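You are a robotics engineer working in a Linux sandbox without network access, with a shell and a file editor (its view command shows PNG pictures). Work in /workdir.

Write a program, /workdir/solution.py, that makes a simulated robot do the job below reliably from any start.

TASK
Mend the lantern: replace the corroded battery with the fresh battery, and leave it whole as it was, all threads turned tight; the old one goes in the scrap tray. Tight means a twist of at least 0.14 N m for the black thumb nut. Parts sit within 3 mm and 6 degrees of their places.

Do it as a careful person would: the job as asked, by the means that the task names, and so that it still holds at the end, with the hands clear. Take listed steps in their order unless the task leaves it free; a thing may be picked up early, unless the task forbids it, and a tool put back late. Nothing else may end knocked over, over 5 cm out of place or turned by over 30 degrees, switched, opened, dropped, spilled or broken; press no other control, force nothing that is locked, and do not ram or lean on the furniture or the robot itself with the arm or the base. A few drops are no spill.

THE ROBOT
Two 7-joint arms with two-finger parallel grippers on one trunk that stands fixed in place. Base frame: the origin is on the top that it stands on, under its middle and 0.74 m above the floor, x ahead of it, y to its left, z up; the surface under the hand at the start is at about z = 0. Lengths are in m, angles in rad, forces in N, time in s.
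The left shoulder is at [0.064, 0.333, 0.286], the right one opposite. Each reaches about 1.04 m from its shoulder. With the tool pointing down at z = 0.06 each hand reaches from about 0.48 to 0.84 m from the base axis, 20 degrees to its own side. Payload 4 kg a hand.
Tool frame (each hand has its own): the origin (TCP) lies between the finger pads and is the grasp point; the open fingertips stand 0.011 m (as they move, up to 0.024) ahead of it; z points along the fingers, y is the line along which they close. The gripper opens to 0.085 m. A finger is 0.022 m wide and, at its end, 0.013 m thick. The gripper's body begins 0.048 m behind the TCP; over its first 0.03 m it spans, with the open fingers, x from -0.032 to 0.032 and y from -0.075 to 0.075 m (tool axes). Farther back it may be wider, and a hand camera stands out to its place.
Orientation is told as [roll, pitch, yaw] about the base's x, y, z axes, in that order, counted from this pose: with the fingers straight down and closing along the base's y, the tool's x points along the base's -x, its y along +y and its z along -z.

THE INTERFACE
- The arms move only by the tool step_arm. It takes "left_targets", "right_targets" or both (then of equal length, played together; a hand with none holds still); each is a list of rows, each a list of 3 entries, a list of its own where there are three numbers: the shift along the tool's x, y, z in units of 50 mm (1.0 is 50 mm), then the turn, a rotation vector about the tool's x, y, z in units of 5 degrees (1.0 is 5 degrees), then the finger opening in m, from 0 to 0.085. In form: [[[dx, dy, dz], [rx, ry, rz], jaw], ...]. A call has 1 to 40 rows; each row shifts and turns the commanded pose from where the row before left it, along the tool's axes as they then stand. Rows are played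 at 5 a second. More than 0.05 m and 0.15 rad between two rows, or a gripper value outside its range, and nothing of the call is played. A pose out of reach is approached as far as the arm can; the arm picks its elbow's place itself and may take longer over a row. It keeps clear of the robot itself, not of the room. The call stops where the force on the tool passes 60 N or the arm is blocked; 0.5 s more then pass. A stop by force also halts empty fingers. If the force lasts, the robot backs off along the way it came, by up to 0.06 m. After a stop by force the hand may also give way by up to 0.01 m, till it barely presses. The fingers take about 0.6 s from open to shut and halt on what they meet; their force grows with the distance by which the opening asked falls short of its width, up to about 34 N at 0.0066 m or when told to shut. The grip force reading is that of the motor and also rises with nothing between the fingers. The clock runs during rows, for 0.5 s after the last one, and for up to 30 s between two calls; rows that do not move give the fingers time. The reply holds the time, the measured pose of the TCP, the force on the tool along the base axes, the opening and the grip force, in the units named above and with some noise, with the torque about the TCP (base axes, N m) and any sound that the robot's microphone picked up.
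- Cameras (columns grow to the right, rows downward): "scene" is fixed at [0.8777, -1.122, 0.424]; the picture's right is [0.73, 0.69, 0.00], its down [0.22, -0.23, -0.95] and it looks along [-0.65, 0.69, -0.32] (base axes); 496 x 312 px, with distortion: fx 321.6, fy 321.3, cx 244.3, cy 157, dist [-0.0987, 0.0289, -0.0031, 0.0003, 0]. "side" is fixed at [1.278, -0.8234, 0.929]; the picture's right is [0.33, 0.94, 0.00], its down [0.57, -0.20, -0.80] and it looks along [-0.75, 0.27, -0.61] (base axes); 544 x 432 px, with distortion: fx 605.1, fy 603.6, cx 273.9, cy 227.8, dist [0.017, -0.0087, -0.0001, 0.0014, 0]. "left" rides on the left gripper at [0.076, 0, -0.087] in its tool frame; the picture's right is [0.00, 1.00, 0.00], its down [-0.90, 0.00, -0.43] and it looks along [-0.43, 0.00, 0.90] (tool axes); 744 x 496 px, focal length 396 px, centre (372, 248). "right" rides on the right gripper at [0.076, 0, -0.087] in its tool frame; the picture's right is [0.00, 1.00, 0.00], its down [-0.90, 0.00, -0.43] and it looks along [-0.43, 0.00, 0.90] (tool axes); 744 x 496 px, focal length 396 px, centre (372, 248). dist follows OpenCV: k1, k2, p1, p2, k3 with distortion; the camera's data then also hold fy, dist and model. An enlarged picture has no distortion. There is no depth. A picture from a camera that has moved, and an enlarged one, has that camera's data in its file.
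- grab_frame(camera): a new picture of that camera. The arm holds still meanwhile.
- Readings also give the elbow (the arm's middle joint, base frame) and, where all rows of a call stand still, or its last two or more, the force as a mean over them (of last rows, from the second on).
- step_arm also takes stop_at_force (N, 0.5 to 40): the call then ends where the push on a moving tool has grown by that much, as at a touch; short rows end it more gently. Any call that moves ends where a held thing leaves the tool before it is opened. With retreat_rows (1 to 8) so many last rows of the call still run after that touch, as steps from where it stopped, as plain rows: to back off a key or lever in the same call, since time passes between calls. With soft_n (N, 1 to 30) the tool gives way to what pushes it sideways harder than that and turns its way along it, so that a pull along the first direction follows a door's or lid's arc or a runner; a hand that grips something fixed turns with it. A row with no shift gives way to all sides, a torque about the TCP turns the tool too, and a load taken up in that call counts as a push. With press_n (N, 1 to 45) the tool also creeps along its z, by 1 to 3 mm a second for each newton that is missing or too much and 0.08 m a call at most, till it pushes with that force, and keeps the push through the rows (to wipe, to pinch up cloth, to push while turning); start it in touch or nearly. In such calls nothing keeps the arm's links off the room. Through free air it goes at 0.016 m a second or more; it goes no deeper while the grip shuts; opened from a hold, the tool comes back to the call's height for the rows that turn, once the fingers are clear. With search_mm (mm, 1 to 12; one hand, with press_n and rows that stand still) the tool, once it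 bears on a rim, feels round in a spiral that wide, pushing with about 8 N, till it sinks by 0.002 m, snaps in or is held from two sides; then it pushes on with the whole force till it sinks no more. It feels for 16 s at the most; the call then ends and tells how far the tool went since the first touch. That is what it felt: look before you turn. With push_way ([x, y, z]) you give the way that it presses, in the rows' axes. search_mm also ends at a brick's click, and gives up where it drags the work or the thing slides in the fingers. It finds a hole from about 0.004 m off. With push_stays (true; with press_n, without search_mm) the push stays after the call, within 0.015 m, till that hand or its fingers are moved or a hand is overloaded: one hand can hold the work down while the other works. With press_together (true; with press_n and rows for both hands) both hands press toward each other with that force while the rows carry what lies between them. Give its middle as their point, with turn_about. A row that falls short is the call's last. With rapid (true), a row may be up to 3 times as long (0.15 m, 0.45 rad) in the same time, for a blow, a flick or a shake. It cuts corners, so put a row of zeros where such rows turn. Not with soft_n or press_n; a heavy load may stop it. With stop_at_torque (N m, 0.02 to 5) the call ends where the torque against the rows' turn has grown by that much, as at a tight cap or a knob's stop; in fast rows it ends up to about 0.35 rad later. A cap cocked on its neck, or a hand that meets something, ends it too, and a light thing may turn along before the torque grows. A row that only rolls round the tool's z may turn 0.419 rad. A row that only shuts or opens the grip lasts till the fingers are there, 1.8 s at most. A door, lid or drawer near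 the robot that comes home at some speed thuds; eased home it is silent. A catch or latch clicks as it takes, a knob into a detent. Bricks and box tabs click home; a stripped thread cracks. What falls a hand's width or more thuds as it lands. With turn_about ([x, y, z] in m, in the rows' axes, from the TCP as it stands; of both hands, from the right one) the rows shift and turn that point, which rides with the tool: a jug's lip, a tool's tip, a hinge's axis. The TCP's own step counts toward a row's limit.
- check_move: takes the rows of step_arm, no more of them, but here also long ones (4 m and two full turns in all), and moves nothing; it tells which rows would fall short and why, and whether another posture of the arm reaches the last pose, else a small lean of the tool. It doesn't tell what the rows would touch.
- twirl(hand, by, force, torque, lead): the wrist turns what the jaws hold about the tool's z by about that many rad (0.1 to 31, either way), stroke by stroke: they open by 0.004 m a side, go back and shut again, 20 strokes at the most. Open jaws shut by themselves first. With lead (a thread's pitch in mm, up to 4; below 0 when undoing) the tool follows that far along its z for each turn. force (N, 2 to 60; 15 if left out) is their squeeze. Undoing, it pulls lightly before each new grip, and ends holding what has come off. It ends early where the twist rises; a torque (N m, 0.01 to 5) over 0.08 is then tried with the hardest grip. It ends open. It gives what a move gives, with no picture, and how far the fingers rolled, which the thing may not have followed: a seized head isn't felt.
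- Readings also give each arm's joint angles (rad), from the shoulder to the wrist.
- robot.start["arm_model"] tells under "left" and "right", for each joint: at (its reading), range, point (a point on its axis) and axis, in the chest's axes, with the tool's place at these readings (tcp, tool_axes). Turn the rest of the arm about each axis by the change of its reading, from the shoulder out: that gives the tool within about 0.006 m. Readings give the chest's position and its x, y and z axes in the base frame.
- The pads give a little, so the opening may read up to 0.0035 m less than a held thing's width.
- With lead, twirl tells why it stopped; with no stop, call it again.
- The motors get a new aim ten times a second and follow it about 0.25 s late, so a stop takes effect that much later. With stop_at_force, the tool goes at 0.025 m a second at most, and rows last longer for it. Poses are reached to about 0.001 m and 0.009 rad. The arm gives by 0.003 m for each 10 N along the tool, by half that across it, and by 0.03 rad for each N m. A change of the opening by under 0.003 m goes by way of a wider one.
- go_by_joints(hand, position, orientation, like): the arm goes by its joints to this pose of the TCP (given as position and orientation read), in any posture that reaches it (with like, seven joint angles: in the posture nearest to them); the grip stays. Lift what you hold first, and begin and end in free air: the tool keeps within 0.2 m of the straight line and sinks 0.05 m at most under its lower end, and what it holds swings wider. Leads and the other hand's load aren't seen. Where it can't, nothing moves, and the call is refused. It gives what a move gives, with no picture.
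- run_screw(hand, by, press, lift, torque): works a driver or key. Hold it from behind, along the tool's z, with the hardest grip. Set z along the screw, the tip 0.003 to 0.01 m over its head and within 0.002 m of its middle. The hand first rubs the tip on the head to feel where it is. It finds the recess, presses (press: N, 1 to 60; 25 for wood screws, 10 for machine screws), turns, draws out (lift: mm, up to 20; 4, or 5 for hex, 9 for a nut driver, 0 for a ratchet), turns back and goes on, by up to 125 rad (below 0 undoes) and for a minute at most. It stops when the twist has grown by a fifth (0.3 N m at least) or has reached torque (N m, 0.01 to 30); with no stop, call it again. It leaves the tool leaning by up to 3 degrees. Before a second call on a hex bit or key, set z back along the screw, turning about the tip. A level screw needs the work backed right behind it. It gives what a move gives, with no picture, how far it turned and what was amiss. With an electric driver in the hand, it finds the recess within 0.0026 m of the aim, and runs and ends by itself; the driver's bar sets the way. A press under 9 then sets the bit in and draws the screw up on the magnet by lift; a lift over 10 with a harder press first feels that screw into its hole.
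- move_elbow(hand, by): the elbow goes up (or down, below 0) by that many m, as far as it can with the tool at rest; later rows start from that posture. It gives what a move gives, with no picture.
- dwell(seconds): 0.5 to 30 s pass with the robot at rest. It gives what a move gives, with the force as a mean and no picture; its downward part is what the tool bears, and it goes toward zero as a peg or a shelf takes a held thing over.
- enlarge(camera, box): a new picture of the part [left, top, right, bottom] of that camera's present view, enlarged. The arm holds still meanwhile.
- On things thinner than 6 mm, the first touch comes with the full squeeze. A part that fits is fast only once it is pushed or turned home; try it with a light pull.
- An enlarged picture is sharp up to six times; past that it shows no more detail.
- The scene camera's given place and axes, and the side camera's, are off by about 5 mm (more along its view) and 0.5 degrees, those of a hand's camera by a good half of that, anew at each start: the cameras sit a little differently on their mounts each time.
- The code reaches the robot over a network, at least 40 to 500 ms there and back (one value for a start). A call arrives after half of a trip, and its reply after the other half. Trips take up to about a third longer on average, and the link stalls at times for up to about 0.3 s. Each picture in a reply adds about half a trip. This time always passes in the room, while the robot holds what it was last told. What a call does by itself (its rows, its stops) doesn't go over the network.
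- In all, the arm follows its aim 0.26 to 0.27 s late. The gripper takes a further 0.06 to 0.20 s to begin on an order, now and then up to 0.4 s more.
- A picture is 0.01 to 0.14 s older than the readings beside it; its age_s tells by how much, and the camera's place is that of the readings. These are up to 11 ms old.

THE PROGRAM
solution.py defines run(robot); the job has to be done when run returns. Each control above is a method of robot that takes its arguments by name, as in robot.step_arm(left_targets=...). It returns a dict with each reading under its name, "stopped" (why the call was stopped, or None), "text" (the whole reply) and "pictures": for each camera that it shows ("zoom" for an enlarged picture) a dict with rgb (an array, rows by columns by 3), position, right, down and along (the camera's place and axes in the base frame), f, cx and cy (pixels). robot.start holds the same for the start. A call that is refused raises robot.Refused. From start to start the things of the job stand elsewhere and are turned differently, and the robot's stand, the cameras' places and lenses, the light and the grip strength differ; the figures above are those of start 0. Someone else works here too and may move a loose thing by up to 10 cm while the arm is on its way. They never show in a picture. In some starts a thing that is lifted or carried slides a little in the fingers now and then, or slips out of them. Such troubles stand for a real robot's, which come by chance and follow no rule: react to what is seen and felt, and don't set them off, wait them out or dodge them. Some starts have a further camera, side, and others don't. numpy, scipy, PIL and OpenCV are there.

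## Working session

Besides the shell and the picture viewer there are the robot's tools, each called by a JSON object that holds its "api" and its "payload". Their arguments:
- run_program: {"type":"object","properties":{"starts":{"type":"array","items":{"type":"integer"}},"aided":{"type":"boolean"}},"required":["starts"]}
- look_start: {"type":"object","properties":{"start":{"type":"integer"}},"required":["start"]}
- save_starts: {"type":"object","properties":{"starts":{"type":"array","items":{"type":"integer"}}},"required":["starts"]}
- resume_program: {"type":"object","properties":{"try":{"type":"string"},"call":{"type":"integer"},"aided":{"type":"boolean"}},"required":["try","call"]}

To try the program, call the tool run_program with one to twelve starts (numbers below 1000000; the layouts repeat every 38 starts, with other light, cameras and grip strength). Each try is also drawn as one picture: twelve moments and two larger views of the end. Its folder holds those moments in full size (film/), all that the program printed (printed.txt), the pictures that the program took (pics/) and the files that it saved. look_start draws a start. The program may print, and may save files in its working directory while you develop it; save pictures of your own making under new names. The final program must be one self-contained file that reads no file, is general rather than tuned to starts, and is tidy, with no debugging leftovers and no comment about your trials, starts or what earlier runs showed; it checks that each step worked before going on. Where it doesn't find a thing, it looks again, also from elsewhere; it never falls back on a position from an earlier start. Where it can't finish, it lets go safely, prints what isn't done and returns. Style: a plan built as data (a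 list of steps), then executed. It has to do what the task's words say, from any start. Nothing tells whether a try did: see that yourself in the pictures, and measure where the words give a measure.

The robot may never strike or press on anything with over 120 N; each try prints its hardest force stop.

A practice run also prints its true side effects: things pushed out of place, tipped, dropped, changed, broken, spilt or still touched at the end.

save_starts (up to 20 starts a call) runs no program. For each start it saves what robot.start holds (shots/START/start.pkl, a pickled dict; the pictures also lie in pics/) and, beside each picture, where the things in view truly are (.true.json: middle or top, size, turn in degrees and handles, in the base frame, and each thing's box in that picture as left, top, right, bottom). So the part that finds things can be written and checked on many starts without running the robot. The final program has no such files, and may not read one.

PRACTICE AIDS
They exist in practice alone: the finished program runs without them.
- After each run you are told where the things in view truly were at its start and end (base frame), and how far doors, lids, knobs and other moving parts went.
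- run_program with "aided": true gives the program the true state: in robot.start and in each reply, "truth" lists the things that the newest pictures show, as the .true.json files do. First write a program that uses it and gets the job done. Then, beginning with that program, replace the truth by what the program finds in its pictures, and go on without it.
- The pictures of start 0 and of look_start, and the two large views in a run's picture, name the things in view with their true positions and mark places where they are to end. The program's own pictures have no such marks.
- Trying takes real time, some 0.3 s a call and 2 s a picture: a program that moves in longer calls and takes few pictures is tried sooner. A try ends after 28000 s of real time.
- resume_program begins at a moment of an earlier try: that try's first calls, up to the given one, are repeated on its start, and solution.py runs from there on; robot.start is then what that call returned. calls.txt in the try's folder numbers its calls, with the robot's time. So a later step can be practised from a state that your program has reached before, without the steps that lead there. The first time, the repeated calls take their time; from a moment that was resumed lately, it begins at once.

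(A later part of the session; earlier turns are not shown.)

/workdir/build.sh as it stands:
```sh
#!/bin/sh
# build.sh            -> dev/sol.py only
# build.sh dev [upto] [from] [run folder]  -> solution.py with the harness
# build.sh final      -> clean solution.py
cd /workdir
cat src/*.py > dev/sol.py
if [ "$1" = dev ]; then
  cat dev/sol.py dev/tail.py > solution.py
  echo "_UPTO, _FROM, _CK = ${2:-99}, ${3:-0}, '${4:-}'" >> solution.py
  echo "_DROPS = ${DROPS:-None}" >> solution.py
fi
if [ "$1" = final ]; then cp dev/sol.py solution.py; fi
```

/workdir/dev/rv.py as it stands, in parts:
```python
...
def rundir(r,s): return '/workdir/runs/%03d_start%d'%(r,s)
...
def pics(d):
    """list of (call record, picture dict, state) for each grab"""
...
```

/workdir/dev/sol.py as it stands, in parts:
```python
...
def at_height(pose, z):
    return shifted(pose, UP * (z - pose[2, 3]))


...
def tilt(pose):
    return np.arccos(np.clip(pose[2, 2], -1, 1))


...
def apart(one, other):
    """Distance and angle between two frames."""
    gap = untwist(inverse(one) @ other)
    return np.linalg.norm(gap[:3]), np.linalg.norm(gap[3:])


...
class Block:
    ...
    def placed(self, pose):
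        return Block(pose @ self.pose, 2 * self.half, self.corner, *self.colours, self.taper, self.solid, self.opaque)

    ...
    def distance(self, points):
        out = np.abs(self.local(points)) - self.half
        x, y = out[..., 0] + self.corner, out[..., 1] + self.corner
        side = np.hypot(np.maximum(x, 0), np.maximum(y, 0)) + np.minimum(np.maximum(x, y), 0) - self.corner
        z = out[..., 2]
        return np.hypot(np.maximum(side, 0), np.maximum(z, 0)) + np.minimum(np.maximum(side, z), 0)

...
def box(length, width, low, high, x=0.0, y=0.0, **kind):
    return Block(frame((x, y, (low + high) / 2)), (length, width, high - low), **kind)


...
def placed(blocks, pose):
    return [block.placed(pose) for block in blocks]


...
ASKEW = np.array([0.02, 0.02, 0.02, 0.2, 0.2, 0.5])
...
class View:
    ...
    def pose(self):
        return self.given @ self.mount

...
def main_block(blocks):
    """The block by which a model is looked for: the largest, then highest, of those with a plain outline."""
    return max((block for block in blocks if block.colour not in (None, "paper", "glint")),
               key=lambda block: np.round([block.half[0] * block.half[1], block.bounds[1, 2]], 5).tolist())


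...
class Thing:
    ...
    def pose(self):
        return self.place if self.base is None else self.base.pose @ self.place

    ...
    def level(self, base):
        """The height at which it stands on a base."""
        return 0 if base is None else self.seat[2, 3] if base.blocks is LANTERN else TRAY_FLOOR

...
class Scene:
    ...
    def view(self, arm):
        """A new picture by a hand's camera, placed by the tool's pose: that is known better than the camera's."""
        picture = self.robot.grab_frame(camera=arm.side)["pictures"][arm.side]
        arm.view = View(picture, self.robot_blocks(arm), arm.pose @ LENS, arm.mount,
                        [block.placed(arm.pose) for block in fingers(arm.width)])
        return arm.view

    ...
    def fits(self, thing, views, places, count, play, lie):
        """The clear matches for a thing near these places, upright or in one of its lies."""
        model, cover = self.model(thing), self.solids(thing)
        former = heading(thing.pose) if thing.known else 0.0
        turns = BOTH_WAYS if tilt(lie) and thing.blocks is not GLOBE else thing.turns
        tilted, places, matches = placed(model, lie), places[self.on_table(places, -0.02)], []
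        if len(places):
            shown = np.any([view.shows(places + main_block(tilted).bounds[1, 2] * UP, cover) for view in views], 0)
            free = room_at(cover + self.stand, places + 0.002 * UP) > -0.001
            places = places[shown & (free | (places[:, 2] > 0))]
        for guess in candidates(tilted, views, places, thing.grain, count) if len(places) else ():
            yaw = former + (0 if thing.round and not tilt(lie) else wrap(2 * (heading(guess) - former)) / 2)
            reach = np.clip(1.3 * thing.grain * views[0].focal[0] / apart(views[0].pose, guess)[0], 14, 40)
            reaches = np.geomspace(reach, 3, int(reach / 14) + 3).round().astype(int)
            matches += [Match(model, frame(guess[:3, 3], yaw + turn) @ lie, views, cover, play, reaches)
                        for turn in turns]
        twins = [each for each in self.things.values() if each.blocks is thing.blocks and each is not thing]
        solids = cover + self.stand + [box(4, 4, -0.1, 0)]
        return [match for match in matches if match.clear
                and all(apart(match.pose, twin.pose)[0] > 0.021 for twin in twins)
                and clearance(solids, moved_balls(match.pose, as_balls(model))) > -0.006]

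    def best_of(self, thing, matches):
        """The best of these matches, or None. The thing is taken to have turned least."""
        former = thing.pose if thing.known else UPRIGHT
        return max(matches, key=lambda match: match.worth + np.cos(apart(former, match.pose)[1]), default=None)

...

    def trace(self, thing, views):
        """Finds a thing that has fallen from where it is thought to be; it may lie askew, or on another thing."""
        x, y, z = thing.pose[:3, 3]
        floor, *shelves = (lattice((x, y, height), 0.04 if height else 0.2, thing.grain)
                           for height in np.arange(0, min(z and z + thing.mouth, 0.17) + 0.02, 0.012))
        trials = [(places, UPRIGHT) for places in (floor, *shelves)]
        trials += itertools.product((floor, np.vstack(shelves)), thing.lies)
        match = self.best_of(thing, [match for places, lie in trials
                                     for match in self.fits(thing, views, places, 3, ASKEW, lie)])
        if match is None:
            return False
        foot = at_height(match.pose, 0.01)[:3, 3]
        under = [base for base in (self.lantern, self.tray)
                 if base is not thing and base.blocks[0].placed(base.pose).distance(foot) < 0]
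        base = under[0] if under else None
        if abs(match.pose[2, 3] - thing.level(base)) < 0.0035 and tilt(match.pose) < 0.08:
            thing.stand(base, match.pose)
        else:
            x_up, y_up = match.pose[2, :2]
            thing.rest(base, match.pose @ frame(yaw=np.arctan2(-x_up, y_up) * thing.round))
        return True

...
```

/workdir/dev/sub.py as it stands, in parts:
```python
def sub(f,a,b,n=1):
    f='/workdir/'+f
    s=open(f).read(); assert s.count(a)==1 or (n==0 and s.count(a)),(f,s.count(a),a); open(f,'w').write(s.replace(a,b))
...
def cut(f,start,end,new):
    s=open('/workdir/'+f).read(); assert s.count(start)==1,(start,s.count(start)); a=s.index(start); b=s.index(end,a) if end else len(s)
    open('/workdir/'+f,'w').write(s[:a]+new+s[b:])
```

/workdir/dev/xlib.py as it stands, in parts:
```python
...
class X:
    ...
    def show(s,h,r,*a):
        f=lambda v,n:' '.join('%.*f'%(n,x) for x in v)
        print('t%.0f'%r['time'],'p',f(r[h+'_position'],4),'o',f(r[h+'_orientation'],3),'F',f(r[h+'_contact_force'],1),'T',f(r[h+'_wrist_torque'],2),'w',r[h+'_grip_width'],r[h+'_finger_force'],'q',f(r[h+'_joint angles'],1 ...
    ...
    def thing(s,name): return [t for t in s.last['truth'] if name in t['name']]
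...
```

```bash
cd /workdir/dev; python - <<'E'
from sub import *
sub(E,'''        solids = cover + self.stand + [box(4, 4, -0.1, 0)]
''','''        solids, middle = cover + self.stand + [box(4, 4, -0.1, 0)], main_block(model).pose
''')
sub(E,"all(apart(match.pose, twin.pose)[0] > 0.021 for twin in twins)","all(apart(match.pose @ middle, twin.pose @ middle)[0] > 0.016 for twin in twins)")
cut(E,'''        match = self.best_of(thing, [match for places, lie in trials''','''        if abs(match.pose[2, 3] - thing.level(base)) < 0.0035''','''        matches = [match for places, lie in trials for match in self.fits(thing, views, places, 3, ASKEW, lie)
                   if tilt(match.pose) > 0.3 or match.pose[2, 3] > thing.level(self.under(thing, match.pose)) - 0.006]
        if not matches:
            return False
        match = self.best_of(thing, matches)
        base = self.under(thing, match.pose)
''')
sub(E,'''    def trace(self, thing, views):''','''    def under(self, thing, pose):
        """The base of a thing that lies there."""
        return next((base for base in (self.lantern, self.tray) if base is not thing
                     and base.blocks[0].placed(base.pose).distance(at_height(pose, 0.01)[:3, 3]) < 0), None)

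    def trace(self, thing, views):''')
E
cd ..; ./build.sh; awk 'length>120' dev/sol.py; grep -n "def under" -A26 src/e_scene.py; cd dev;  FIRST=1 RUN=32 python f2.py "(113,116,122)" 2>&1 | cut -c1-150
```

```text
226:    def under(self, thing, pose):
227-        """The base of a thing that lies there."""
228-        return next((base for base in (self.lantern, self.tray) if base is not thing
229-                     and base.blocks[0].placed(base.pose).distance(at_height(pose, 0.01)[:3, 3]) < 0), None)
230-
231-    def trace(self, thing, views):
232-        """Finds a thing that has fallen from where it is thought to be; it may lie askew, or on another thing."""
233-        x, y, z = thing.pose[:3, 3]
234-        floor, *shelves = (lattice((x, y, height), 0.04 if height else 0.2, thing.grain)
235-                           for height in np.arange(0, min(z and z + thing.mouth, 0.17) + 0.02, 0.012))
236-        trials = [(places, UPRIGHT) for places in (floor, *shelves)]
237-        trials += itertools.product((floor, np.vstack(shelves)), thing.lies)
238-        matches = [match for places, lie in trials for match in self.fits(thing, views, places, 3, ASKEW, lie)
239-                   if tilt(match.pose) > 0.3 or match.pose[2, 3] > thing.level(self.under(thing, match.pose)) - 0.006]
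240-        if not matches:
241-            return False
242-        match = self.best_of(thing, matches)
243-        base = self.under(thing, match.pose)
244-        if abs(match.pose[2, 3] - thing.level(base)) < 0.0035 and tilt(match.pose) < 0.08:
245-            thing.stand(base, match.pose)
246-        else:
247-            x_up, y_up = match.pose[2, :2]
248-            thing.rest(base, match.pose @ frame(yaw=np.arctan2(-x_up, y_up) * thing.round))
249-        return True
250-
251-    def sight(self, thing, views, sure=0.8):
252-        """Brings a thing's pose up to date if these views show it; gives the match."""
113 [124, 126] first nut old True | err [-0.3  0.5 -0. ] tilt 0/0 54/55 None rival 25/36 t83 6s 
116 [94, 96] first nut old True | err [-0.5  0.1 -0. ] tilt 0/0 57/60 None rival 31/49 t67 3s 
116 [156, 158] second nut old True | err [-0.3  0.1  0. ] tilt 0/0 54/60 None rival 28/44 t86 3s 
113 [227, 229] globe old False | err [-0.8  0.9 -0. ] tilt 0/0 144/188 lantern rival None 18s 
122 [116, 118] first nut old True | err [0.5 0.7 0. ] tilt 0/0 52/60 None rival 27/41 t69 4s 
116 [204, 206] globe old True | err [ 2.  -0.1 -2.5] tilt 91/90 22/29 None rival None 20s 
122 [180, 182] second nut old True | False False False rival None 10s ([0.683, -0.395, 0.011], 90)
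122 [205, 207] second nut old False | False False False rival None 4s ([0.683, -0.395, 0.011], 90)
122 [303, 305] globe old True | err [ 0.5 -0.1  0.3] tilt 91/90 35/48 None rival None 23s 
```

```bash
cd /workdir; DROPS="(0.17,())" ./build.sh dev; tail -2 solution.py; cp solution.py dev/solution_033.py
```

```text
_UPTO, _FROM, _CK = 99, 0, ''
_DROPS = (0.17,())
```

{"api": "run_program", "payload": {"starts": [124,125,126,127,128,129,130,131,132,133,134,135], "aided": true}}

```text
start 124: the program ran to its end; ended at 2189 s after 591 calls; force stops 0; side effects: none; picture: runs/033_start124/film.png
truly, at the start (base frame, m): red lantern body middle [0.209, -0.287, 0.08], turned -45.0 degrees; fresh battery middle [0.497, -0.476, 0.024], turned -118.0 degrees; white lamp deck middle [0.209, -0.287, 0.101], turned -45.0 degrees; clear lantern globe middle [0.209, -0.287, 0.107], turned -45.0 degrees; red lantern hood middle [0.209, -0.287, 0.159], turned -45.0 degrees; black thumb nut middle [0.164, -0.241, 0.161], turned -45.0 degrees; black thumb nut middle [0.254, -0.332, 0.161], turned -45.0 degrees; scrap top [0.453, -0.683, 0.004], turned -70.0 degrees; leaflet middle [0.533, -0.118, 0.133], turned -32.0 degrees; scrap tray middle [0.453, -0.683, 0.016], turned -70.0 degrees
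truly, at the end (base frame, m): red lantern body middle [0.331, -0.266, 0.08], turned 7.0 degrees; fresh battery middle [0.332, -0.265, 0.029], turned 7.0 degrees; white lamp deck middle [0.332, -0.266, 0.101], turned 7.0 degrees; clear lantern globe middle [0.267, 0.011, 0.029], turned 31.0 degrees; red lantern hood middle [0.325, -0.501, 0.022], turned -78.0 degrees; black thumb nut middle [0.223, -0.017, 0.011], turned -146.0 degrees; black thumb nut middle [0.526, -0.3, 0.009], turned -85.0 degrees; corroded battery middle [0.456, -0.683, 0.028], turned -10.0 degrees; scrap top [0.453, -0.683, 0.004], turned -70.0 degrees
To take off the second nut: INJECTED second nut.
To put back the globe: INJECTED globe.
To put back the globe: the globe is not to be seen.
To put back the globe: the globe is not to be seen.
To put back the globe: the lantern is not to be seen.
To put back the globe: the lantern is not to be seen.
To put back the globe: the lantern was not where it had been.
To put back the globe: the lantern is not to be seen.
To put back the globe: the lantern is not to be seen.
Not done: put back the globe; put back the hood; screw on the second nut; screw on the first nut; tighten the first nut; tighten the second nut; return the lantern to its place; take the hands away.
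sim 2189 real 3695 cpu 594 calls 591 pics 146

start 125: the program ran to its end; ended at 2082 s after 668 calls; force stops 0; side effects: none; picture: runs/033_start125/film.png
truly, at the start (base frame, m): red lantern body middle [0.175, -0.017, 0.08], turned -179.0 degrees; fresh battery middle [0.11, 0.167, 0.024], turned 86.0 degrees; white lamp deck middle [0.175, -0.017, 0.101], turned -179.0 degrees; clear lantern globe middle [0.175, -0.017, 0.107], turned -179.0 degrees; red lantern hood middle [0.175, -0.017, 0.159], turned -179.0 degrees; black thumb nut middle [0.239, -0.015, 0.161], turned -179.0 degrees; black thumb nut middle [0.112, -0.018, 0.161], turned -179.0 degrees; scrap top [0.234, 0.349, 0.004], turned 76.0 degrees; scrap tray middle [0.234, 0.349, 0.016], turned 76.0 degrees
truly, at the end (base frame, m): red lantern body middle [0.176, -0.013, 0.08], turned -179.0 degrees; fresh battery middle [0.175, -0.013, 0.029], turned -179.0 degrees; white lamp deck middle [0.177, -0.013, 0.101], turned -179.0 degrees; clear lantern globe middle [0.176, -0.013, 0.107], turned -179.0 degrees; red lantern hood middle [0.177, -0.012, 0.159], turned -179.0 degrees; black thumb nut middle [0.24, -0.012, 0.161], turned 6.0 degrees; black thumb nut middle [0.112, -0.015, 0.161], turned 16.0 degrees; corroded battery middle [0.234, 0.35, 0.028], turned 106.0 degrees; scrap top [0.234, 0.349, 0.004], turned 76.0 degrees
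To put back the hood: INJECTED hood.
The lantern is mended.
sim 2082 real 3640 cpu 234 calls 668 pics 146

start 126: the program ran to its end; ended at 1317 s after 460 calls; force stops 0; side effects: none; picture: runs/033_start126/film.png
truly, at the start (base frame, m): red lantern body middle [0.229, -0.184, 0.08], turned -82.0 degrees; fresh battery middle [0.443, -0.366, 0.024], turned 149.0 degrees; white lamp deck middle [0.229, -0.184, 0.101], turned -82.0 degrees; clear lantern globe middle [0.229, -0.184, 0.107], turned -82.0 degrees; red lantern hood middle [0.229, -0.184, 0.159], turned -82.0 degrees; black thumb nut middle [0.22, -0.121, 0.161], turned -82.0 degrees; black thumb nut middle [0.238, -0.248, 0.161], turned -82.0 degrees; scrap top [0.346, -0.511, 0.004], turned -56.0 degrees; leaflet middle [0.447, -0.044, 0.133], turned -61.0 degrees
truly, at the end (base frame, m): red lantern body middle [0.294, -0.162, 0.08], turned -56.0 degrees; fresh battery middle [0.295, -0.162, 0.029], turned -56.0 degrees; white lamp deck middle [0.294, -0.162, 0.101], turned -56.0 degrees; clear lantern globe middle [0.344, -0.095, 0.031], turned 27.0 degrees; red lantern hood middle [0.075, 0.15, 0.022], turned -46.0 degrees; black thumb nut middle [0.199, 0.047, 0.009], turned -63.0 degrees; black thumb nut middle [0.499, -0.5, 0.009], turned -38.0 degrees; corroded battery middle [0.345, -0.511, 0.028], turned -176.0 degrees; scrap top [0.346, -0.511, 0.004], turned -56.0 degrees
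To put back the globe: INJECTED globe.
To put back the globe: no hand gets at the globe.
To put back the globe: no hand gets at the globe.
To put back the globe: no hand gets at the globe.
To put back the globe: no hand gets at the globe.
To put back the globe: no hand gets at the globe.
To put back the globe: no hand gets at the globe.
To put back the globe: no hand gets at the globe.
Not done: put back the globe; put back the hood; screw on the second nut; screw on the first nut; tighten the first nut; tighten the second nut; return the lantern to its place; take the hands away.
sim 1317 real 2396 cpu 205 calls 460 pics 102

start 127: the program ran to its end; ended at 1335 s after 381 calls; force stops 0; side effects: ln old battery was dropped, not set down; picture: runs/033_start127/film.png
truly, at the start (base frame, m): red lantern body middle [0.242, -0.381, 0.08], turned -78.0 degrees; fresh battery middle [0.543, -0.504, 0.024], turned -4.0 degrees; white lamp deck middle [0.242, -0.381, 0.101], turned -78.0 degrees; clear lantern globe middle [0.242, -0.381, 0.107], turned -78.0 degrees; red lantern hood middle [0.242, -0.381, 0.159], turned -78.0 degrees; black thumb nut middle [0.229, -0.319, 0.161], turned -78.0 degrees; black thumb nut middle [0.255, -0.444, 0.161], turned -78.0 degrees; scrap top [0.395, -0.618, 0.004], turned -54.0 degrees; leaflet middle [0.357, -0.14, 0.133], turned -52.0 degrees
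truly, at the end (base frame, m): red lantern body middle [0.335, -0.398, 0.08], turned -50.0 degrees; fresh battery middle [0.543, -0.504, 0.024], turned -4.0 degrees; white lamp deck middle [-0.024, 0.15, 0.033], turned 100.0 degrees; clear lantern globe middle [0.25, -0.524, 0.035], turned -91.0 degrees; red lantern hood middle [0.625, -0.35, 0.022], turned 124.0 degrees; black thumb nut middle [0.074, 0.146, 0.009], turned 132.0 degrees; black thumb nut middle [0.525, -0.375, 0.009], turned -97.0 degrees; corroded battery middle [0.336, -0.396, 0.042], turned -47.0 degrees; scrap top [0.395, -0.618, 0.004], turned -54.0 degrees
To take off the first nut: stopped in row 17 (right hand): the held thing left the tool; the commanded pose is now the measured one.
To scrap the corroded battery: INJECTED corroded battery.
To scrap the corroded battery: the fingers do not get round the corroded battery.
To scrap the corroded battery: the fingers do not get round the corroded battery.
To scrap the corroded battery: the fingers do not get round the corroded battery.
To scrap the corroded battery: the fingers do not get round the corroded battery.
To scrap the corroded battery: the fingers do not get round the corroded battery.
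To scrap the corroded battery: the fingers do not get round the corroded battery.
To scrap the corroded battery: the fingers do not get round the corroded battery.
Not done: scrap the corroded battery; put in the fresh battery; put back the bar; put back the deck; put back the globe; put back the hood; screw on the second nut; screw on the first nut; tighten the first nut; tighten the second nut; return the lantern to its place; take the hands away.
sim 1335 real 2393 cpu 211 calls 381 pics 92

start 128: the program ran to its end; ended at 2015 s after 511 calls; force stops 0; side effects: ln old battery was dropped, not set down; picture: runs/033_start128/film.png
truly, at the start (base frame, m): red lantern body middle [0.22, -0.214, 0.08], turned 77.0 degrees; fresh battery middle [0.159, -0.043, 0.024], turned -171.0 degrees; white lamp deck middle [0.22, -0.214, 0.101], turned 77.0 degrees; clear lantern globe middle [0.22, -0.214, 0.107], turned 77.0 degrees; red lantern hood middle [0.22, -0.214, 0.159], turned 77.0 degrees; black thumb nut middle [0.206, -0.276, 0.161], turned 77.0 degrees; black thumb nut middle [0.234, -0.151, 0.161], turned 77.0 degrees; scrap top [0.186, 0.115, 0.004], turned 67.0 degrees
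truly, at the end (base frame, m): red lantern body middle [0.215, -0.554, 0.08], turned 100.0 degrees; fresh battery middle [0.159, -0.043, 0.024], turned -171.0 degrees; yellow hold-down bar middle [0.076, -0.749, 0.007], turned 128.0 degrees; white lamp deck middle [0.025, -0.626, 0.033], turned 175.0 degrees; clear lantern globe middle [0.225, -0.776, 0.035], turned 65.0 degrees; red lantern hood middle [-0.175, -0.675, 0.022], turned 56.0 degrees; black thumb nut middle [0.126, -0.8, 0.009], turned 48.0 degrees; black thumb nut middle [0.0, -0.725, 0.009], turned 171.0 degrees; corroded battery middle [0.225, -0.438, 0.053], turned 137.0 degrees; scrap top [0.186, 0.115, 0.004], turned 67.0 degrees
To make room to work on the lantern: INJECTED lantern.
To scrap the corroded battery: INJECTED corroded battery.
To scrap the corroded battery: the corroded battery is not to be seen.
To scrap the corroded battery: the corroded battery is not to be seen.
To scrap the corroded battery: the corroded battery is not to be seen.
To scrap the corroded battery: the corroded battery is not to be seen.
To scrap the corroded battery: the corroded battery is not to be seen.
To scrap the corroded battery: the corroded battery is not to be seen.
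To scrap the corroded battery: the corroded battery is not to be seen.
Not done: scrap the corroded battery; put in the fresh battery; put back the bar; put back the deck; put back the globe; put back the hood; screw on the second nut; screw on the first nut; tighten the first nut; tighten the second nut; return the lantern to its place; take the hands away.
sim 2015 real 3351 cpu 587 calls 511 pics 122

start 129: the program ran to its end; ended at 823 s after 245 calls; force stops 0; side effects: none; picture: runs/033_start129/film.png
truly, at the start (base frame, m): red lantern body middle [0.271, -0.337, 0.08], turned -21.0 degrees; fresh battery middle [0.479, -0.494, 0.024], turned -89.0 degrees; white lamp deck middle [0.271, -0.337, 0.101], turned -21.0 degrees; clear lantern globe middle [0.271, -0.337, 0.107], turned -21.0 degrees; red lantern hood middle [0.271, -0.337, 0.159], turned -21.0 degrees; black thumb nut middle [0.211, -0.314, 0.161], turned -21.0 degrees; black thumb nut middle [0.33, -0.36, 0.161], turned -21.0 degrees; scrap top [0.419, -0.684, 0.004], turned -45.0 degrees; leaflet middle [0.379, -0.091, 0.133], turned -43.0 degrees; scrap tray middle [0.419, -0.684, 0.016], turned -45.0 degrees
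truly, at the end (base frame, m): red lantern body middle [0.333, -0.334, 0.08], turned -18.0 degrees; fresh battery middle [0.479, -0.494, 0.024], turned -89.0 degrees; white lamp deck middle [0.334, -0.335, 0.101], turned -18.0 degrees; clear lantern globe middle [0.332, -0.455, 0.029], turned 115.0 degrees; red lantern hood middle [0.6, -0.375, 0.022], turned -50.0 degrees; black thumb nut middle [0.359, -0.558, 0.009], turned 5.0 degrees; black thumb nut middle [0.811, -0.178, 0.011], turned 49.0 degrees; scrap top [0.419, -0.684, 0.004], turned -45.0 degrees
To take off the first nut: INJECTED first nut.
To take off the globe: INJECTED globe.
To take off the globe: no hand gets at the globe.
To take off the globe: no hand gets at the globe.
To take off the globe: no hand gets at the globe.
To take off the globe: no hand gets at the globe.
To take off the globe: no hand gets at the globe.
To take off the globe: no hand gets at the globe.
To take off the globe: no hand gets at the globe.
Not done: take off the globe; take off the deck; see which way the battery lies; take out the bar; scrap the corroded battery; put in the fresh battery; put back the bar; put back the deck; put back the globe; put back the hood; screw on the second nut; screw on the first nut; tighten the first nut; tighten the second nut; return the lantern to its place; take the hands away.
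sim 823 real 1569 cpu 156 calls 245 pics 55

start 130: the program ran to its end; ended at 1617 s after 600 calls; force stops 0; side effects: none; picture: runs/033_start130/film.png
truly, at the start (base frame, m): red lantern body middle [0.177, -0.214, 0.08], turned -35.0 degrees; fresh battery middle [0.118, -0.461, 0.024], turned -40.0 degrees; white lamp deck middle [0.177, -0.214, 0.101], turned -35.0 degrees; clear lantern globe middle [0.177, -0.214, 0.107], turned -35.0 degrees; red lantern hood middle [0.177, -0.214, 0.159], turned -35.0 degrees; black thumb nut middle [0.124, -0.178, 0.161], turned -35.0 degrees; black thumb nut middle [0.229, -0.251, 0.161], turned -35.0 degrees; scrap top [0.366, -0.601, 0.004], turned -67.0 degrees; leaflet middle [0.435, -0.118, 0.133], turned -25.0 degrees
truly, at the end (base frame, m): red lantern body middle [0.352, -0.288, 0.08], turned -20.0 degrees; fresh battery middle [0.353, -0.288, 0.029], turned -20.0 degrees; white lamp deck middle [0.352, -0.287, 0.101], turned -20.0 degrees; clear lantern globe middle [0.352, -0.286, 0.107], turned -24.0 degrees; red lantern hood middle [0.453, -0.393, 0.022], turned 56.0 degrees; black thumb nut middle [0.473, -0.474, 0.009], turned 55.0 degrees; black thumb nut middle [0.552, -0.476, 0.009], turned -120.0 degrees; corroded battery middle [0.367, -0.6, 0.028], turned -7.0 degrees; scrap top [0.366, -0.601, 0.004], turned -67.0 degrees
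To make room to work on the lantern: INJECTED lantern.
To take off the hood: INJECTED hood.
To take off the globe: INJECTED globe.
To put back the deck: the deck has moved.
To put back the hood: the fingers do not get round the hood.
To put back the hood: the fingers do not get round the hood.
To put back the hood: the fingers do not get round the hood.
To put back the hood: the fingers do not get round the hood.
To put back the hood: the fingers do not get round the hood.
To put back the hood: the fingers do not get round the hood.
To put back the hood: the fingers do not get round the hood.
To put back the hood: the fingers do not get round the hood.
Not done: put back the hood; screw on the second nut; screw on the first nut; tighten the first nut; tighten the second nut; return the lantern to its place; take the hands away.
sim 1617 real 2970 cpu 236 calls 600 pics 146

start 131: the program ran to its end; ended at 1959 s after 465 calls; force stops 0; side effects: ln old battery was dropped, not set down; picture: runs/033_start131/film.png
truly, at the start (base frame, m): red lantern body middle [0.264, -0.267, 0.08], turned -1.0 degrees; fresh battery middle [0.143, -0.431, 0.024], turned -157.0 degrees; white lamp deck middle [0.264, -0.267, 0.101], turned -1.0 degrees; clear lantern globe middle [0.264, -0.267, 0.107], turned -1.0 degrees; red lantern hood middle [0.264, -0.267, 0.159], turned -1.0 degrees; black thumb nut middle [0.2, -0.266, 0.161], turned -1.0 degrees; black thumb nut middle [0.328, -0.268, 0.161], turned -1.0 degrees; scrap top [0.435, -0.503, 0.004], turned -125.0 degrees; scrap tray middle [0.435, -0.503, 0.016], turned -125.0 degrees; leaflet middle [0.585, -0.225, 0.133], turned -32.0 degrees
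truly, at the end (base frame, m): red lantern body middle [0.343, -0.344, 0.08], turned 22.0 degrees; fresh battery middle [0.143, -0.431, 0.024], turned -157.0 degrees; yellow hold-down bar middle [0.244, -0.271, 0.007], turned 155.0 degrees; white lamp deck middle [0.075, 0.151, 0.033], turned 134.0 degrees; clear lantern globe middle [0.551, -0.4, 0.035], turned 31.0 degrees; red lantern hood middle [0.275, -0.05, 0.022], turned 7.0 degrees; black thumb nut middle [0.351, -0.627, 0.009], turned 131.0 degrees; black thumb nut middle [0.274, 0.05, 0.009], turned 21.0 degrees; corroded battery middle [0.346, -0.447, 0.024], turned 15.0 degrees; scrap top [0.556, -0.604, 0.004], turned 175.0 degrees
To take out the bar: INJECTED bar.
To scrap the corroded battery: INJECTED corroded battery.
To scrap the corroded battery: the corroded battery is not to be seen.
To scrap the corroded battery: the corroded battery is not to be seen.
To scrap the corroded battery: the corroded battery is not to be seen.
To scrap the corroded battery: the corroded battery is not to be seen.
To scrap the corroded battery: the corroded battery is not to be seen.
To scrap the corroded battery: the corroded battery is not to be seen.
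To scrap the corroded battery: the corroded battery is not to be seen.
Not done: scrap the corroded battery; put in the fresh battery; put back the bar; put back the deck; put back the globe; put back the hood; screw on the second nut; screw on the first nut; tighten the first nut; tighten the second nut; return the lantern to its place; take the hands away.
sim 1959 real 3294 cpu 590 calls 465 pics 119

start 132: the program ran to its end; ended at 1430 s after 423 calls; force stops 0; side effects: none; picture: runs/033_start132/film.png
truly, at the start (base frame, m): red lantern body middle [0.244, -0.238, 0.08], turned 32.0 degrees; fresh battery middle [0.489, -0.498, 0.024], turned 95.0 degrees; white lamp deck middle [0.244, -0.238, 0.101], turned 32.0 degrees; clear lantern globe middle [0.244, -0.238, 0.107], turned 32.0 degrees; red lantern hood middle [0.244, -0.238, 0.159], turned 32.0 degrees; black thumb nut middle [0.19, -0.272, 0.161], turned 32.0 degrees; black thumb nut middle [0.298, -0.204, 0.161], turned 32.0 degrees; scrap top [0.397, -0.675, 0.004], turned -52.0 degrees; leaflet middle [0.513, -0.139, 0.133], turned -52.0 degrees; scrap tray middle [0.397, -0.675, 0.016], turned -52.0 degrees
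truly, at the end (base frame, m): red lantern body middle [0.312, -0.247, 0.08], turned 27.0 degrees; fresh battery middle [0.312, -0.247, 0.029], turned 27.0 degrees; yellow hold-down bar middle [0.505, -0.502, 0.007], turned -112.0 degrees; white lamp deck middle [0.325, -0.499, 0.033], turned 14.0 degrees; clear lantern globe middle [0.275, -0.123, 0.035], turned 38.0 degrees; red lantern hood middle [0.225, 0.026, 0.022], turned 65.0 degrees; black thumb nut middle [0.453, -0.396, 0.009], turned -15.0 degrees; black thumb nut middle [0.476, -0.376, 0.009], turned -59.0 degrees; corroded battery middle [0.399, -0.675, 0.028], turned 8.0 degrees; scrap top [0.397, -0.675, 0.004], turned -52.0 degrees
To find the things on it: the leaflet is not to be seen.
To take off the second nut: INJECTED second nut.
To put back the bar: stopped in row 26 (right hand): the force on the tool changed by as much as was asked; the commanded pose now lies on the row's line, as far along as the tool got.
To put back the bar: stopped in row 24 (right hand): the force on the tool changed by as much as was asked; the commanded pose now lies on the row's line, as far along as the tool got.
To put back the bar: stopped in row 25 (right hand): the force on the tool changed by as much as was asked; the commanded pose now lies on the row's line, as far along as the tool got.
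To put back the bar: stopped in row 25 (right hand): the force on the tool changed by as much as was asked; the commanded pose now lies on the row's line, as far along as the tool got.
To put back the bar: stopped in row 26 (right hand): the force on the tool changed by as much as was asked; the commanded pose now lies on the row's line, as far along as the tool got.
To put back the bar: stopped in row 25 (right hand): the force on the tool changed by as much as was asked; the commanded pose now lies on the row's line, as far along as the tool got.
To put back the bar: stopped in row 25 (right hand): the force on the tool changed by as much as was asked; the commanded pose now lies on the row's line, as far along as the tool got.
To put back the bar: stopped in row 25 (right hand): the force on the tool changed by as much as was asked; the commanded pose now lies on the row's line, as far along as the tool got.
To let go: the bar is not between the fingers.
Not done: put back the bar; put back the deck; put back the globe; put back the hood; screw on the second nut; screw on the first nut; tighten the first nut; tighten the second nut; return the lantern to its place; take the hands away.
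sim 1430 real 2583 cpu 231 calls 423 pics 98

start 133: the program ran to its end; ended at 2368 s after 764 calls; force stops 0; side effects: none; picture: runs/033_start133/film.png
truly, at the start (base frame, m): red lantern body middle [0.197, 0.097, 0.08], turned 87.0 degrees; fresh battery middle [0.181, 0.249, 0.024], turned -89.0 degrees; white lamp deck middle [0.197, 0.097, 0.101], turned 87.0 degrees; clear lantern globe middle [0.197, 0.097, 0.107], turned 87.0 degrees; red lantern hood middle [0.197, 0.097, 0.159], turned 87.0 degrees; black thumb nut middle [0.193, 0.034, 0.161], turned 87.0 degrees; black thumb nut middle [0.201, 0.161, 0.161], turned 87.0 degrees; scrap top [0.203, 0.49, 0.004], turned 105.0 degrees; scrap tray middle [0.203, 0.49, 0.016], turned 105.0 degrees
truly, at the end (base frame, m): red lantern body middle [0.202, 0.094, 0.08], turned 79.0 degrees; fresh battery middle [0.202, 0.093, 0.029], turned 79.0 degrees; white lamp deck middle [0.202, 0.093, 0.101], turned 79.0 degrees; clear lantern globe middle [0.202, 0.094, 0.107], turned 79.0 degrees; red lantern hood middle [0.202, 0.094, 0.159], turned 80.0 degrees; black thumb nut middle [0.19, 0.031, 0.161], turned -121.0 degrees; black thumb nut middle [0.214, 0.156, 0.161], turned 66.0 degrees; corroded battery middle [0.204, 0.491, 0.028], turned 45.0 degrees; scrap top [0.203, 0.49, 0.004], turned 105.0 degrees
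To find the things on it: the fresh battery is not to be seen.
To find the things on it: the fresh battery is not to be seen.
To take off the first nut: INJECTED first nut.
To take off the deck: INJECTED deck.
To put back the hood: INJECTED hood.
The lantern is mended.
sim 2368 real 4156 cpu 413 calls 764 pics 150

start 134: the program ran to its end; ended at 1522 s after 481 calls; force stops 0; side effects: none; picture: runs/033_start134/film.png
truly, at the start (base frame, m): red lantern body middle [0.159, -0.187, 0.08], turned -166.0 degrees; fresh battery middle [0.21, -0.395, 0.024], turned 74.0 degrees; white lamp deck middle [0.159, -0.187, 0.101], turned -166.0 degrees; clear lantern globe middle [0.159, -0.187, 0.107], turned -166.0 degrees; red lantern hood middle [0.159, -0.187, 0.159], turned -166.0 degrees; black thumb nut middle [0.221, -0.172, 0.161], turned -166.0 degrees; scrap top [0.107, -0.638, 0.004], turned -115.0 degrees; leaflet middle [0.442, -0.372, 0.133], turned -69.0 degrees
truly, at the end (base frame, m): red lantern body middle [0.219, -0.105, 0.08], turned -142.0 degrees; fresh battery middle [0.219, -0.106, 0.029], turned -142.0 degrees; white lamp deck middle [0.45, -0.051, 0.033], turned 170.0 degrees; clear lantern globe middle [0.175, 0.076, 0.035], turned -106.0 degrees; red lantern hood middle [0.325, 0.1, 0.022], turned -122.0 degrees; black thumb nut middle [0.449, 0.049, 0.009], turned 146.0 degrees; corroded battery middle [0.107, -0.638, 0.028], turned 125.0 degrees; scrap top [0.107, -0.638, 0.004], turned -115.0 degrees; scrap tray middle [0.107, -0.638, 0.016], turned -115.0 degrees
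To find the things on it: the fresh battery is not to be seen.
To put in the fresh battery: the fingers do not get round the fresh battery.
To put in the fresh battery: the fingers do not get round the fresh battery.
To put in the fresh battery: the fingers do not get round the fresh battery.
To put back the bar: INJECTED bar.
To put back the bar: no hand gets at the bar.
To put back the bar: no hand gets at the bar.
To put back the bar: no hand gets at the bar.
To put back the bar: no hand gets at the bar.
To put back the bar: no hand gets at the bar.
To put back the bar: no hand gets at the bar.
To put back the bar: no hand gets at the bar.
Not done: put back the bar; put back the deck; put back the globe; put back the hood; screw on the second nut; screw on the first nut; tighten the first nut; tighten the second nut; return the lantern to its place; take the hands away.
sim 1521 real 2749 cpu 252 calls 481 pics 117

start 135: the program ran to its end; ended at 2399 s after 707 calls; force stops 0; side effects: none; picture: runs/033_start135/film.png
truly, at the start (base frame, m): red lantern body middle [0.239, -0.222, 0.08], turned -8.0 degrees; fresh battery middle [0.405, -0.381, 0.024], turned 31.0 degrees; white lamp deck middle [0.239, -0.222, 0.101], turned -8.0 degrees; clear lantern globe middle [0.239, -0.222, 0.107], turned -8.0 degrees; red lantern hood middle [0.239, -0.222, 0.159], turned -8.0 degrees; black thumb nut middle [0.176, -0.214, 0.161], turned -8.0 degrees; black thumb nut middle [0.302, -0.231, 0.161], turned -8.0 degrees; scrap top [0.298, -0.503, 0.004], turned -55.0 degrees; leaflet middle [0.322, 0.027, 0.133], turned -49.0 degrees; scrap tray middle [0.298, -0.503, 0.016], turned -55.0 degrees
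truly, at the end (base frame, m): red lantern body middle [0.236, -0.223, 0.08], turned -8.0 degrees; fresh battery middle [0.237, -0.223, 0.029], turned -7.0 degrees; white lamp deck middle [0.237, -0.223, 0.101], turned -7.0 degrees; clear lantern globe middle [0.238, -0.223, 0.107], turned -6.0 degrees; red lantern hood middle [0.237, -0.222, 0.159], turned -8.0 degrees; black thumb nut middle [0.173, -0.215, 0.161], turned 149.0 degrees; black thumb nut middle [0.3, -0.232, 0.161], turned 179.0 degrees; corroded battery middle [0.299, -0.504, 0.028], turned 6.0 degrees; scrap top [0.298, -0.503, 0.004], turned -55.0 degrees; leaflet middle [0.322, 0.027, 0.133], turned -49.0 degrees
To make room to work on the lantern: INJECTED lantern.
To take off the first nut: INJECTED first nut.
To take out the bar: INJECTED bar.
To put back the hood: INJECTED hood.
The lantern is mended.
sim 2399 real 4217 cpu 309 calls 707 pics 162
```

```bash
cd /workdir; cp -r src dev/src_e12; cat lg.sh; ./lg.sh 033 130 16 40 | cut -c1-200
```

```text
#!/bin/sh
# lg.sh run start step [lines]
awk -v s="==== $3 " 'index($0,"====")==1{on=index($0,s)==1} on' runs/$1_start$2/log.txt | sed -E 's/[a-z_>]*>([a-z_]+>[a-z_]+) /\1 /; s/STOP stopped in row ([0-9]+) \([a-z]+ hand\): (.{30}).*/STOP r\1 \2/; s/step_ //; s/go_by/J/' | grep -v "grab_" | cut -c1-150 | head -${4:-70}
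==== 16 put back the hood (call 507)
 508 t1386 r move>grip (0.3538 -0.2865 0.2498) y-2.70 w0.0436 F(-0.1 0.1 -0.1) cpu1.2
 509 t1388 J r move>swing (0.3531 -0.2876 0.1918) y-2.99 w0.0436 F(0.5 0.3 0.2)
       sight lantern good 194/236 doubt 0.1 ERR(-0.4 -0.1 -0.0) 0.2 tilt 0/0.0
 511 t1393 J r move>swing (0.4525 -0.3932 0.2198) y-2.17 w0.0436 F(-0.1 0.0 -0.3)
 512 t1395 J r move>swing (0.4522 -0.3932 0.1498) y-2.17 w0.0436 F(-1.2 0.4 -0.1)
       sight hood good 92/93 doubt 0.1 ERR(-0.1 0.3 -0.0) 0.0F tilt 0/0.0
 514 t1396 r reach_for>grip (0.4531 -0.3926 0.1501) y-2.17 w0.0397 F(-0.0 -0.1 0.0)
 515 t1400 r take>reach_for (0.4531 -0.3936 0.0839) y-2.17 w0.0397 F(0.6 0.4 0.4)
       sight hood good 87/93 doubt 0.1 ERR(0.1 0.0 -0.0) -0.0F tilt 0/0.0
 517 t1402 r take>reach_for (0.4544 -0.3925 0.0593) y-2.17 w0.0400 F(0.4 0.2 1.1) STOP r7 the force on the tool changed 
       sight hood good 90/100 doubt 0.1 ERR(0.2 0.1 0.0) -0.0F tilt 0/0.0
!!!! TROUBLE the fingers do not get round the hood [('put_in', 1900), ('bring', 1746), ('pick_up', 1661), ('_take', 2174), ('take', 1613), ('reach_for
 519 t1411 r recover>lift_clear (0.4540 -0.3919 0.2507) y-2.17 w0.0397 F(-0.1 -0.2 0.0)
==== 16 put back the hood (call 519)
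 520 t1416 J r move>swing (0.3527 -0.2884 0.1923) y-2.99 w0.0397 F(-0.6 0.1 0.0)
       sight lantern good 187/227 doubt 0.1 ERR(-0.2 0.2 -0.0) 0.2 tilt 0/0.0
 522 t1421 J r move>swing (0.4527 -0.3926 0.2193) y-2.17 w0.0397 F(0.7 0.3 -0.3)
 523 t1422 J r move>swing (0.4529 -0.3926 0.1498) y-2.17 w0.0397 F(-0.4 -0.4 0.3)
       sight hood good 92/92 doubt 0.1 ERR(0.3 0.3 -0.0) 0.0F tilt 0/0.0
 525 t1424 r reach_for>grip (0.4531 -0.3929 0.1503) y-2.17 w0.0397 F(0.0 -0.1 0.0)
 526 t1428 r take>reach_for (0.4534 -0.3931 0.0836) y-2.17 w0.0397 F(-0.2 0.4 0.6)
       sight hood good 84/93 doubt 0.1 ERR(0.2 0.2 -0.0) 0.1F tilt 0/0.0
 528 t1430 r take>reach_for (0.4535 -0.3932 0.0587) y-2.16 w0.0401 F(0.5 -0.1 0.5) STOP r7 the force on the tool changed 
       sight hood good 91/101 doubt 0.1 ERR(0.4 0.1 0.0) 0.1F tilt 0/0.0
!!!! TROUBLE the fingers do not get round the hood [('put_in', 1900), ('bring', 1746), ('pick_up', 1661), ('_take', 2174), ('take', 1613), ('reach_for
 530 t1439 r recover>lift_clear (0.4532 -0.3926 0.2498) y-2.16 w0.0395 F(0.0 0.2 -0.6)
==== 16 put back the hood (call 530)
 531 t1444 J r move>swing (0.3528 -0.2874 0.1925) y-3.00 w0.0395 F(-0.1 0.1 -0.3)
       sight lantern good 186/223 doubt 0.1 ERR(-0.5 0.5 -0.0) 0.2 tilt 0/0.0
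 533 t1449 J r move>swing (0.4535 -0.3931 0.2203) y-2.17 w0.0395 F(-0.1 -0.5 -0.1)
 534 t1450 J r move>swing (0.4531 -0.3929 0.1492) y-2.17 w0.0395 F(-0.5 -0.3 -0.9)
       sight hood good 91/92 doubt 0.1 ERR(0.2 0.2 -0.0) 0.0F tilt 0/0.0
 536 t1452 r reach_for>grip (0.4534 -0.3930 0.1496) y-2.17 w0.0395 F(0.1 0.0 0.1)
 537 t1456 r take>reach_for (0.4534 -0.3931 0.0838) y-2.16 w0.0395 F(-0.6 -0.4 -0.2)
       sight hood good 86/93 doubt 0.1 ERR(0.2 0.0 -0.0) 0.1F tilt 0/0.0
 539 t1458 r take>reach_for (0.4533 -0.3940 0.0583) y-2.17 w0.0403 F(0.9 1.1 0.7) STOP r7 the force on the tool changed 
       sight hood good 90/101 doubt 0.1 ERR(0.3 0.2 0.0) 0.0F tilt 0/0.0
!!!! TROUBLE the fingers do not get round the hood [('put_in', 1900), ('bring', 1746), ('pick_up', 1661), ('_take', 2174), ('take', 1613), ('reach_for
 541 t1467 r recover>lift_clear (0.4538 -0.3932 0.2507) y-2.17 w0.0396 F(-0.8 0.5 0.0)
```

```bash
cd /workdir; ./lg.sh 033 132 13 48 | cut -c1-200
```

```text
==== 13 put back the bar (call 349)
 350 t1130 r move>grip (0.3235 -0.2597 0.2481) y0.62 w0.0439 F(0.3 -0.1 0.2)
 351 t1134 J r move>swing (0.2550 -0.2582 0.1875) y2.09 w0.0439 F(-0.3 1.1 -0.3)
       sight lantern good 137/152 doubt 0.1 ERR(-0.4 -0.8 0.0) -0.2 tilt 0/0.0
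 353 t1145 J r move>swing (0.1448 -0.0839 0.1602) y2.88 w0.0439 F(-0.8 0.5 0.5) cpu7.5
 354 t1148 J r move>swing (0.0784 0.1329 0.1498) y-2.46 w0.0439 F(-0.1 -1.1 -0.1)
       sight bar good 41/42 doubt 0.3 ERR(0.2 0.0 -0.0) 0.2F tilt 0/0.0
 356 t1150 r reach_for>grip (0.0781 0.1331 0.1501) y-2.46 w0.0259 F(-0.0 0.0 0.0)
 357 t1154 r take>reach_for (0.0782 0.1329 0.0537) y-2.45 w0.0259 F(-0.9 -0.1 0.5)
       sight bar good 69/70 doubt 0.1 ERR(-0.0 0.3 -0.0) 0.2F tilt 0/0.0
 359 t1157 r take>reach_for (0.0787 0.1319 0.0259) y-2.46 w0.0259 F(0.4 -0.2 -0.3)
       sight bar good 70/72 doubt 0.1 ERR(-0.2 0.4 0.0) 0.2F tilt 0/0.0
 361 t1158 r reach_for>settle (0.0778 0.1321 0.0264) y-2.46 w0.0259 F(-1.3 1.1 0.0)
 362 t1159 r take>grip (0.0778 0.1322 0.0267) y-2.46 w0.0159 F(0.0 -0.1 0.1)
 363 t1163 r take>go (0.0778 0.1330 0.1511) y-2.46 w0.0159 F(-0.1 -0.6 0.5)
       held bar False BAD 22/51 doubt 0.9 ERR(5.0 4.0 54.4) -0.8F tilt 35/0.0 in hand [28.5  0.  26.8]
 365 t1171 J r move>swing (0.1426 -0.0835 0.1393) y-1.14 w0.0159 F(-0.4 1.0 -0.5) cpu2.0
 366 t1175 J r move>swing (0.3164 -0.3005 0.2502) y-0.95 w0.0159 F(0.3 0.0 0.1)
       held bar False BAD 22/51 doubt 0.9 ERR(-4.2 4.7 54.4) -0.1F tilt 35/0.2 in hand [28.5  0.  26.8]
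       confirm good 105/109 doubt 0.2 [ 0.8  0.7  0.  -0.  -0.  -2.4]
 368 t1182 r insert>go (0.3169 -0.3003 0.1365) y-0.95 w0.0159 F(0.3 0.9 -0.4) STOP r26 the force on the tool changed 
!!!! TROUBLE stopped in row 26 (right hand): the force on the tool changed by as much as was asked; the commanded pose now lies on the row's line, as 
 369 t1187 r recover>lift_clear (0.3169 -0.3007 0.2490) y-0.95 w0.0159 F(-0.8 -0.5 -0.2)
==== 13 put back the bar (call 369)
 370 t1197 J r move>swing (0.2556 -0.1892 0.1879) y-2.51 w0.0159 F(-0.4 0.0 -1.1) cpu2.7
       sight lantern good 117/144 doubt 0.2 ERR(0.3 0.1 0.0) -0.7 tilt 0/0.0
 372 t1205 J r move>swing (0.3143 -0.2981 0.2497) y-0.98 w0.0159 F(-0.1 0.4 -0.1) cpu1.2
       held bar False BAD 26/55 doubt 1.0 ERR(-2.5 4.7 52.0) 0.0F tilt 33/0.2 in hand [28.5  0.  26.8]
       confirm good 98/115 doubt 0.1 [-0.7  0.4 -0.  -0.  -0.   2.4]
 374 t1211 r insert>go (0.3135 -0.2976 0.1376) y-0.97 w0.0159 F(-0.9 0.1 0.6) STOP r24 the force on the tool changed 
!!!! TROUBLE stopped in row 24 (right hand): the force on the tool changed by as much as was asked; the commanded pose now lies on the row's line, as 
 375 t1216 r recover>lift_clear (0.3137 -0.2983 0.2512) y-0.97 w0.0159 F(0.7 -0.1 0.6)
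==== 13 put back the bar (call 375)
 376 t1226 J r move>swing (0.2541 -0.1868 0.1879) y-2.50 w0.0159 F(-0.6 0.5 0.4) cpu2.6
       search lantern good 115/143 doubt 0.2 ERR(0.1 -0.3 -0.0) -0.4 tilt 0/0.0
       sight lantern good 111/144 doubt 0.2 ERR(0.2 -0.3 0.0) -0.4 tilt 0/0.0
 378 t1235 J r move>swing (0.3101 -0.2969 0.2500) y-1.01 w0.0159 F(0.3 0.2 -1.1) cpu2.6
       held bar False BAD 24/53 doubt 0.9 ERR(-3.1 4.1 52.2) -0.5F tilt 33/0.2 in hand [28.5  0.  26.8]
       confirm good 99/108 doubt 0.2 [ 0.1  0.3 -0.  -0.  -0.   2.6]
 380 t1242 r insert>go (0.3098 -0.2965 0.1368) y-1.01 w0.0159 F(-0.6 -0.2 -0.3) STOP r25 the force on the tool changed 
!!!! TROUBLE stopped in row 25 (right hand): the force on the tool changed by as much as was asked; the commanded pose now lies on the row's line, as 
 381 t1247 r recover>lift_clear (0.3111 -0.2962 0.2501) y-1.01 w0.0159 F(0.3 -0.2 -0.1)
==== 13 put back the bar (call 381)
 382 t1256 J r move>swing (0.2512 -0.1852 0.1881) y-2.49 w0.0159 F(0.5 -0.1 0.5) cpu2.5
       search lantern good 109/144 doubt 0.2 ERR(0.8 0.4 0.0) -0.6 tilt 0/0.0
       sight lantern good 109/144 doubt 0.2 ERR(0.8 0.4 0.0) -0.6 tilt 0/0.0
 384 t1266 J r move>swing (0.3099 -0.2956 0.2504) y-1.01 w0.0159 F(0.4 0.0 0.6) cpu2.4
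       held bar False BAD 21/54 doubt 1.0 ERR(-3.2 4.6 51.6) -0.8F tilt 33/0.1 in hand [28.5  0.  26.8]
```

```bash
cd /workdir/dev; cat > p1.py <<'E'
from ck import *
ims=[]
for a in sys.argv[2:]:
    s,n=a.split(':'); P={x[0]['n']:x for x in pics(rundir(int(sys.argv[1]),int(s)))}
    im=view(P[int(n)]).rgb.copy(); cv2.putText(im,a,(5,25),0,0.8,(255,0,0),2); ims.append(im)
show(ims,2,600)
E
python p1.py 33 130:516 130:518 132:360 132:364; grep -n "hood" ../runs/033_start130/log.txt | grep -E "INJECT|trace " | cut -c1-200
```

```text
291:#### INJECT hood at [ 0.465 -0.344  0.207] speed 0.11 from lantern 0.13
295:!!!! TROUBLE INJECTED hood [('take_off', 1883), ('set_aside', 1722), ('put', 1703), ('travel', 1453), ('move', 1439), ('_swing', 2210), ('_drop', 2188)]
300:       trace hood True ERR(-0.0 -0.1 0.0) -0.1F tilt 0/0.0 None [([0.453, -0.393, 0.022], 0)]
```

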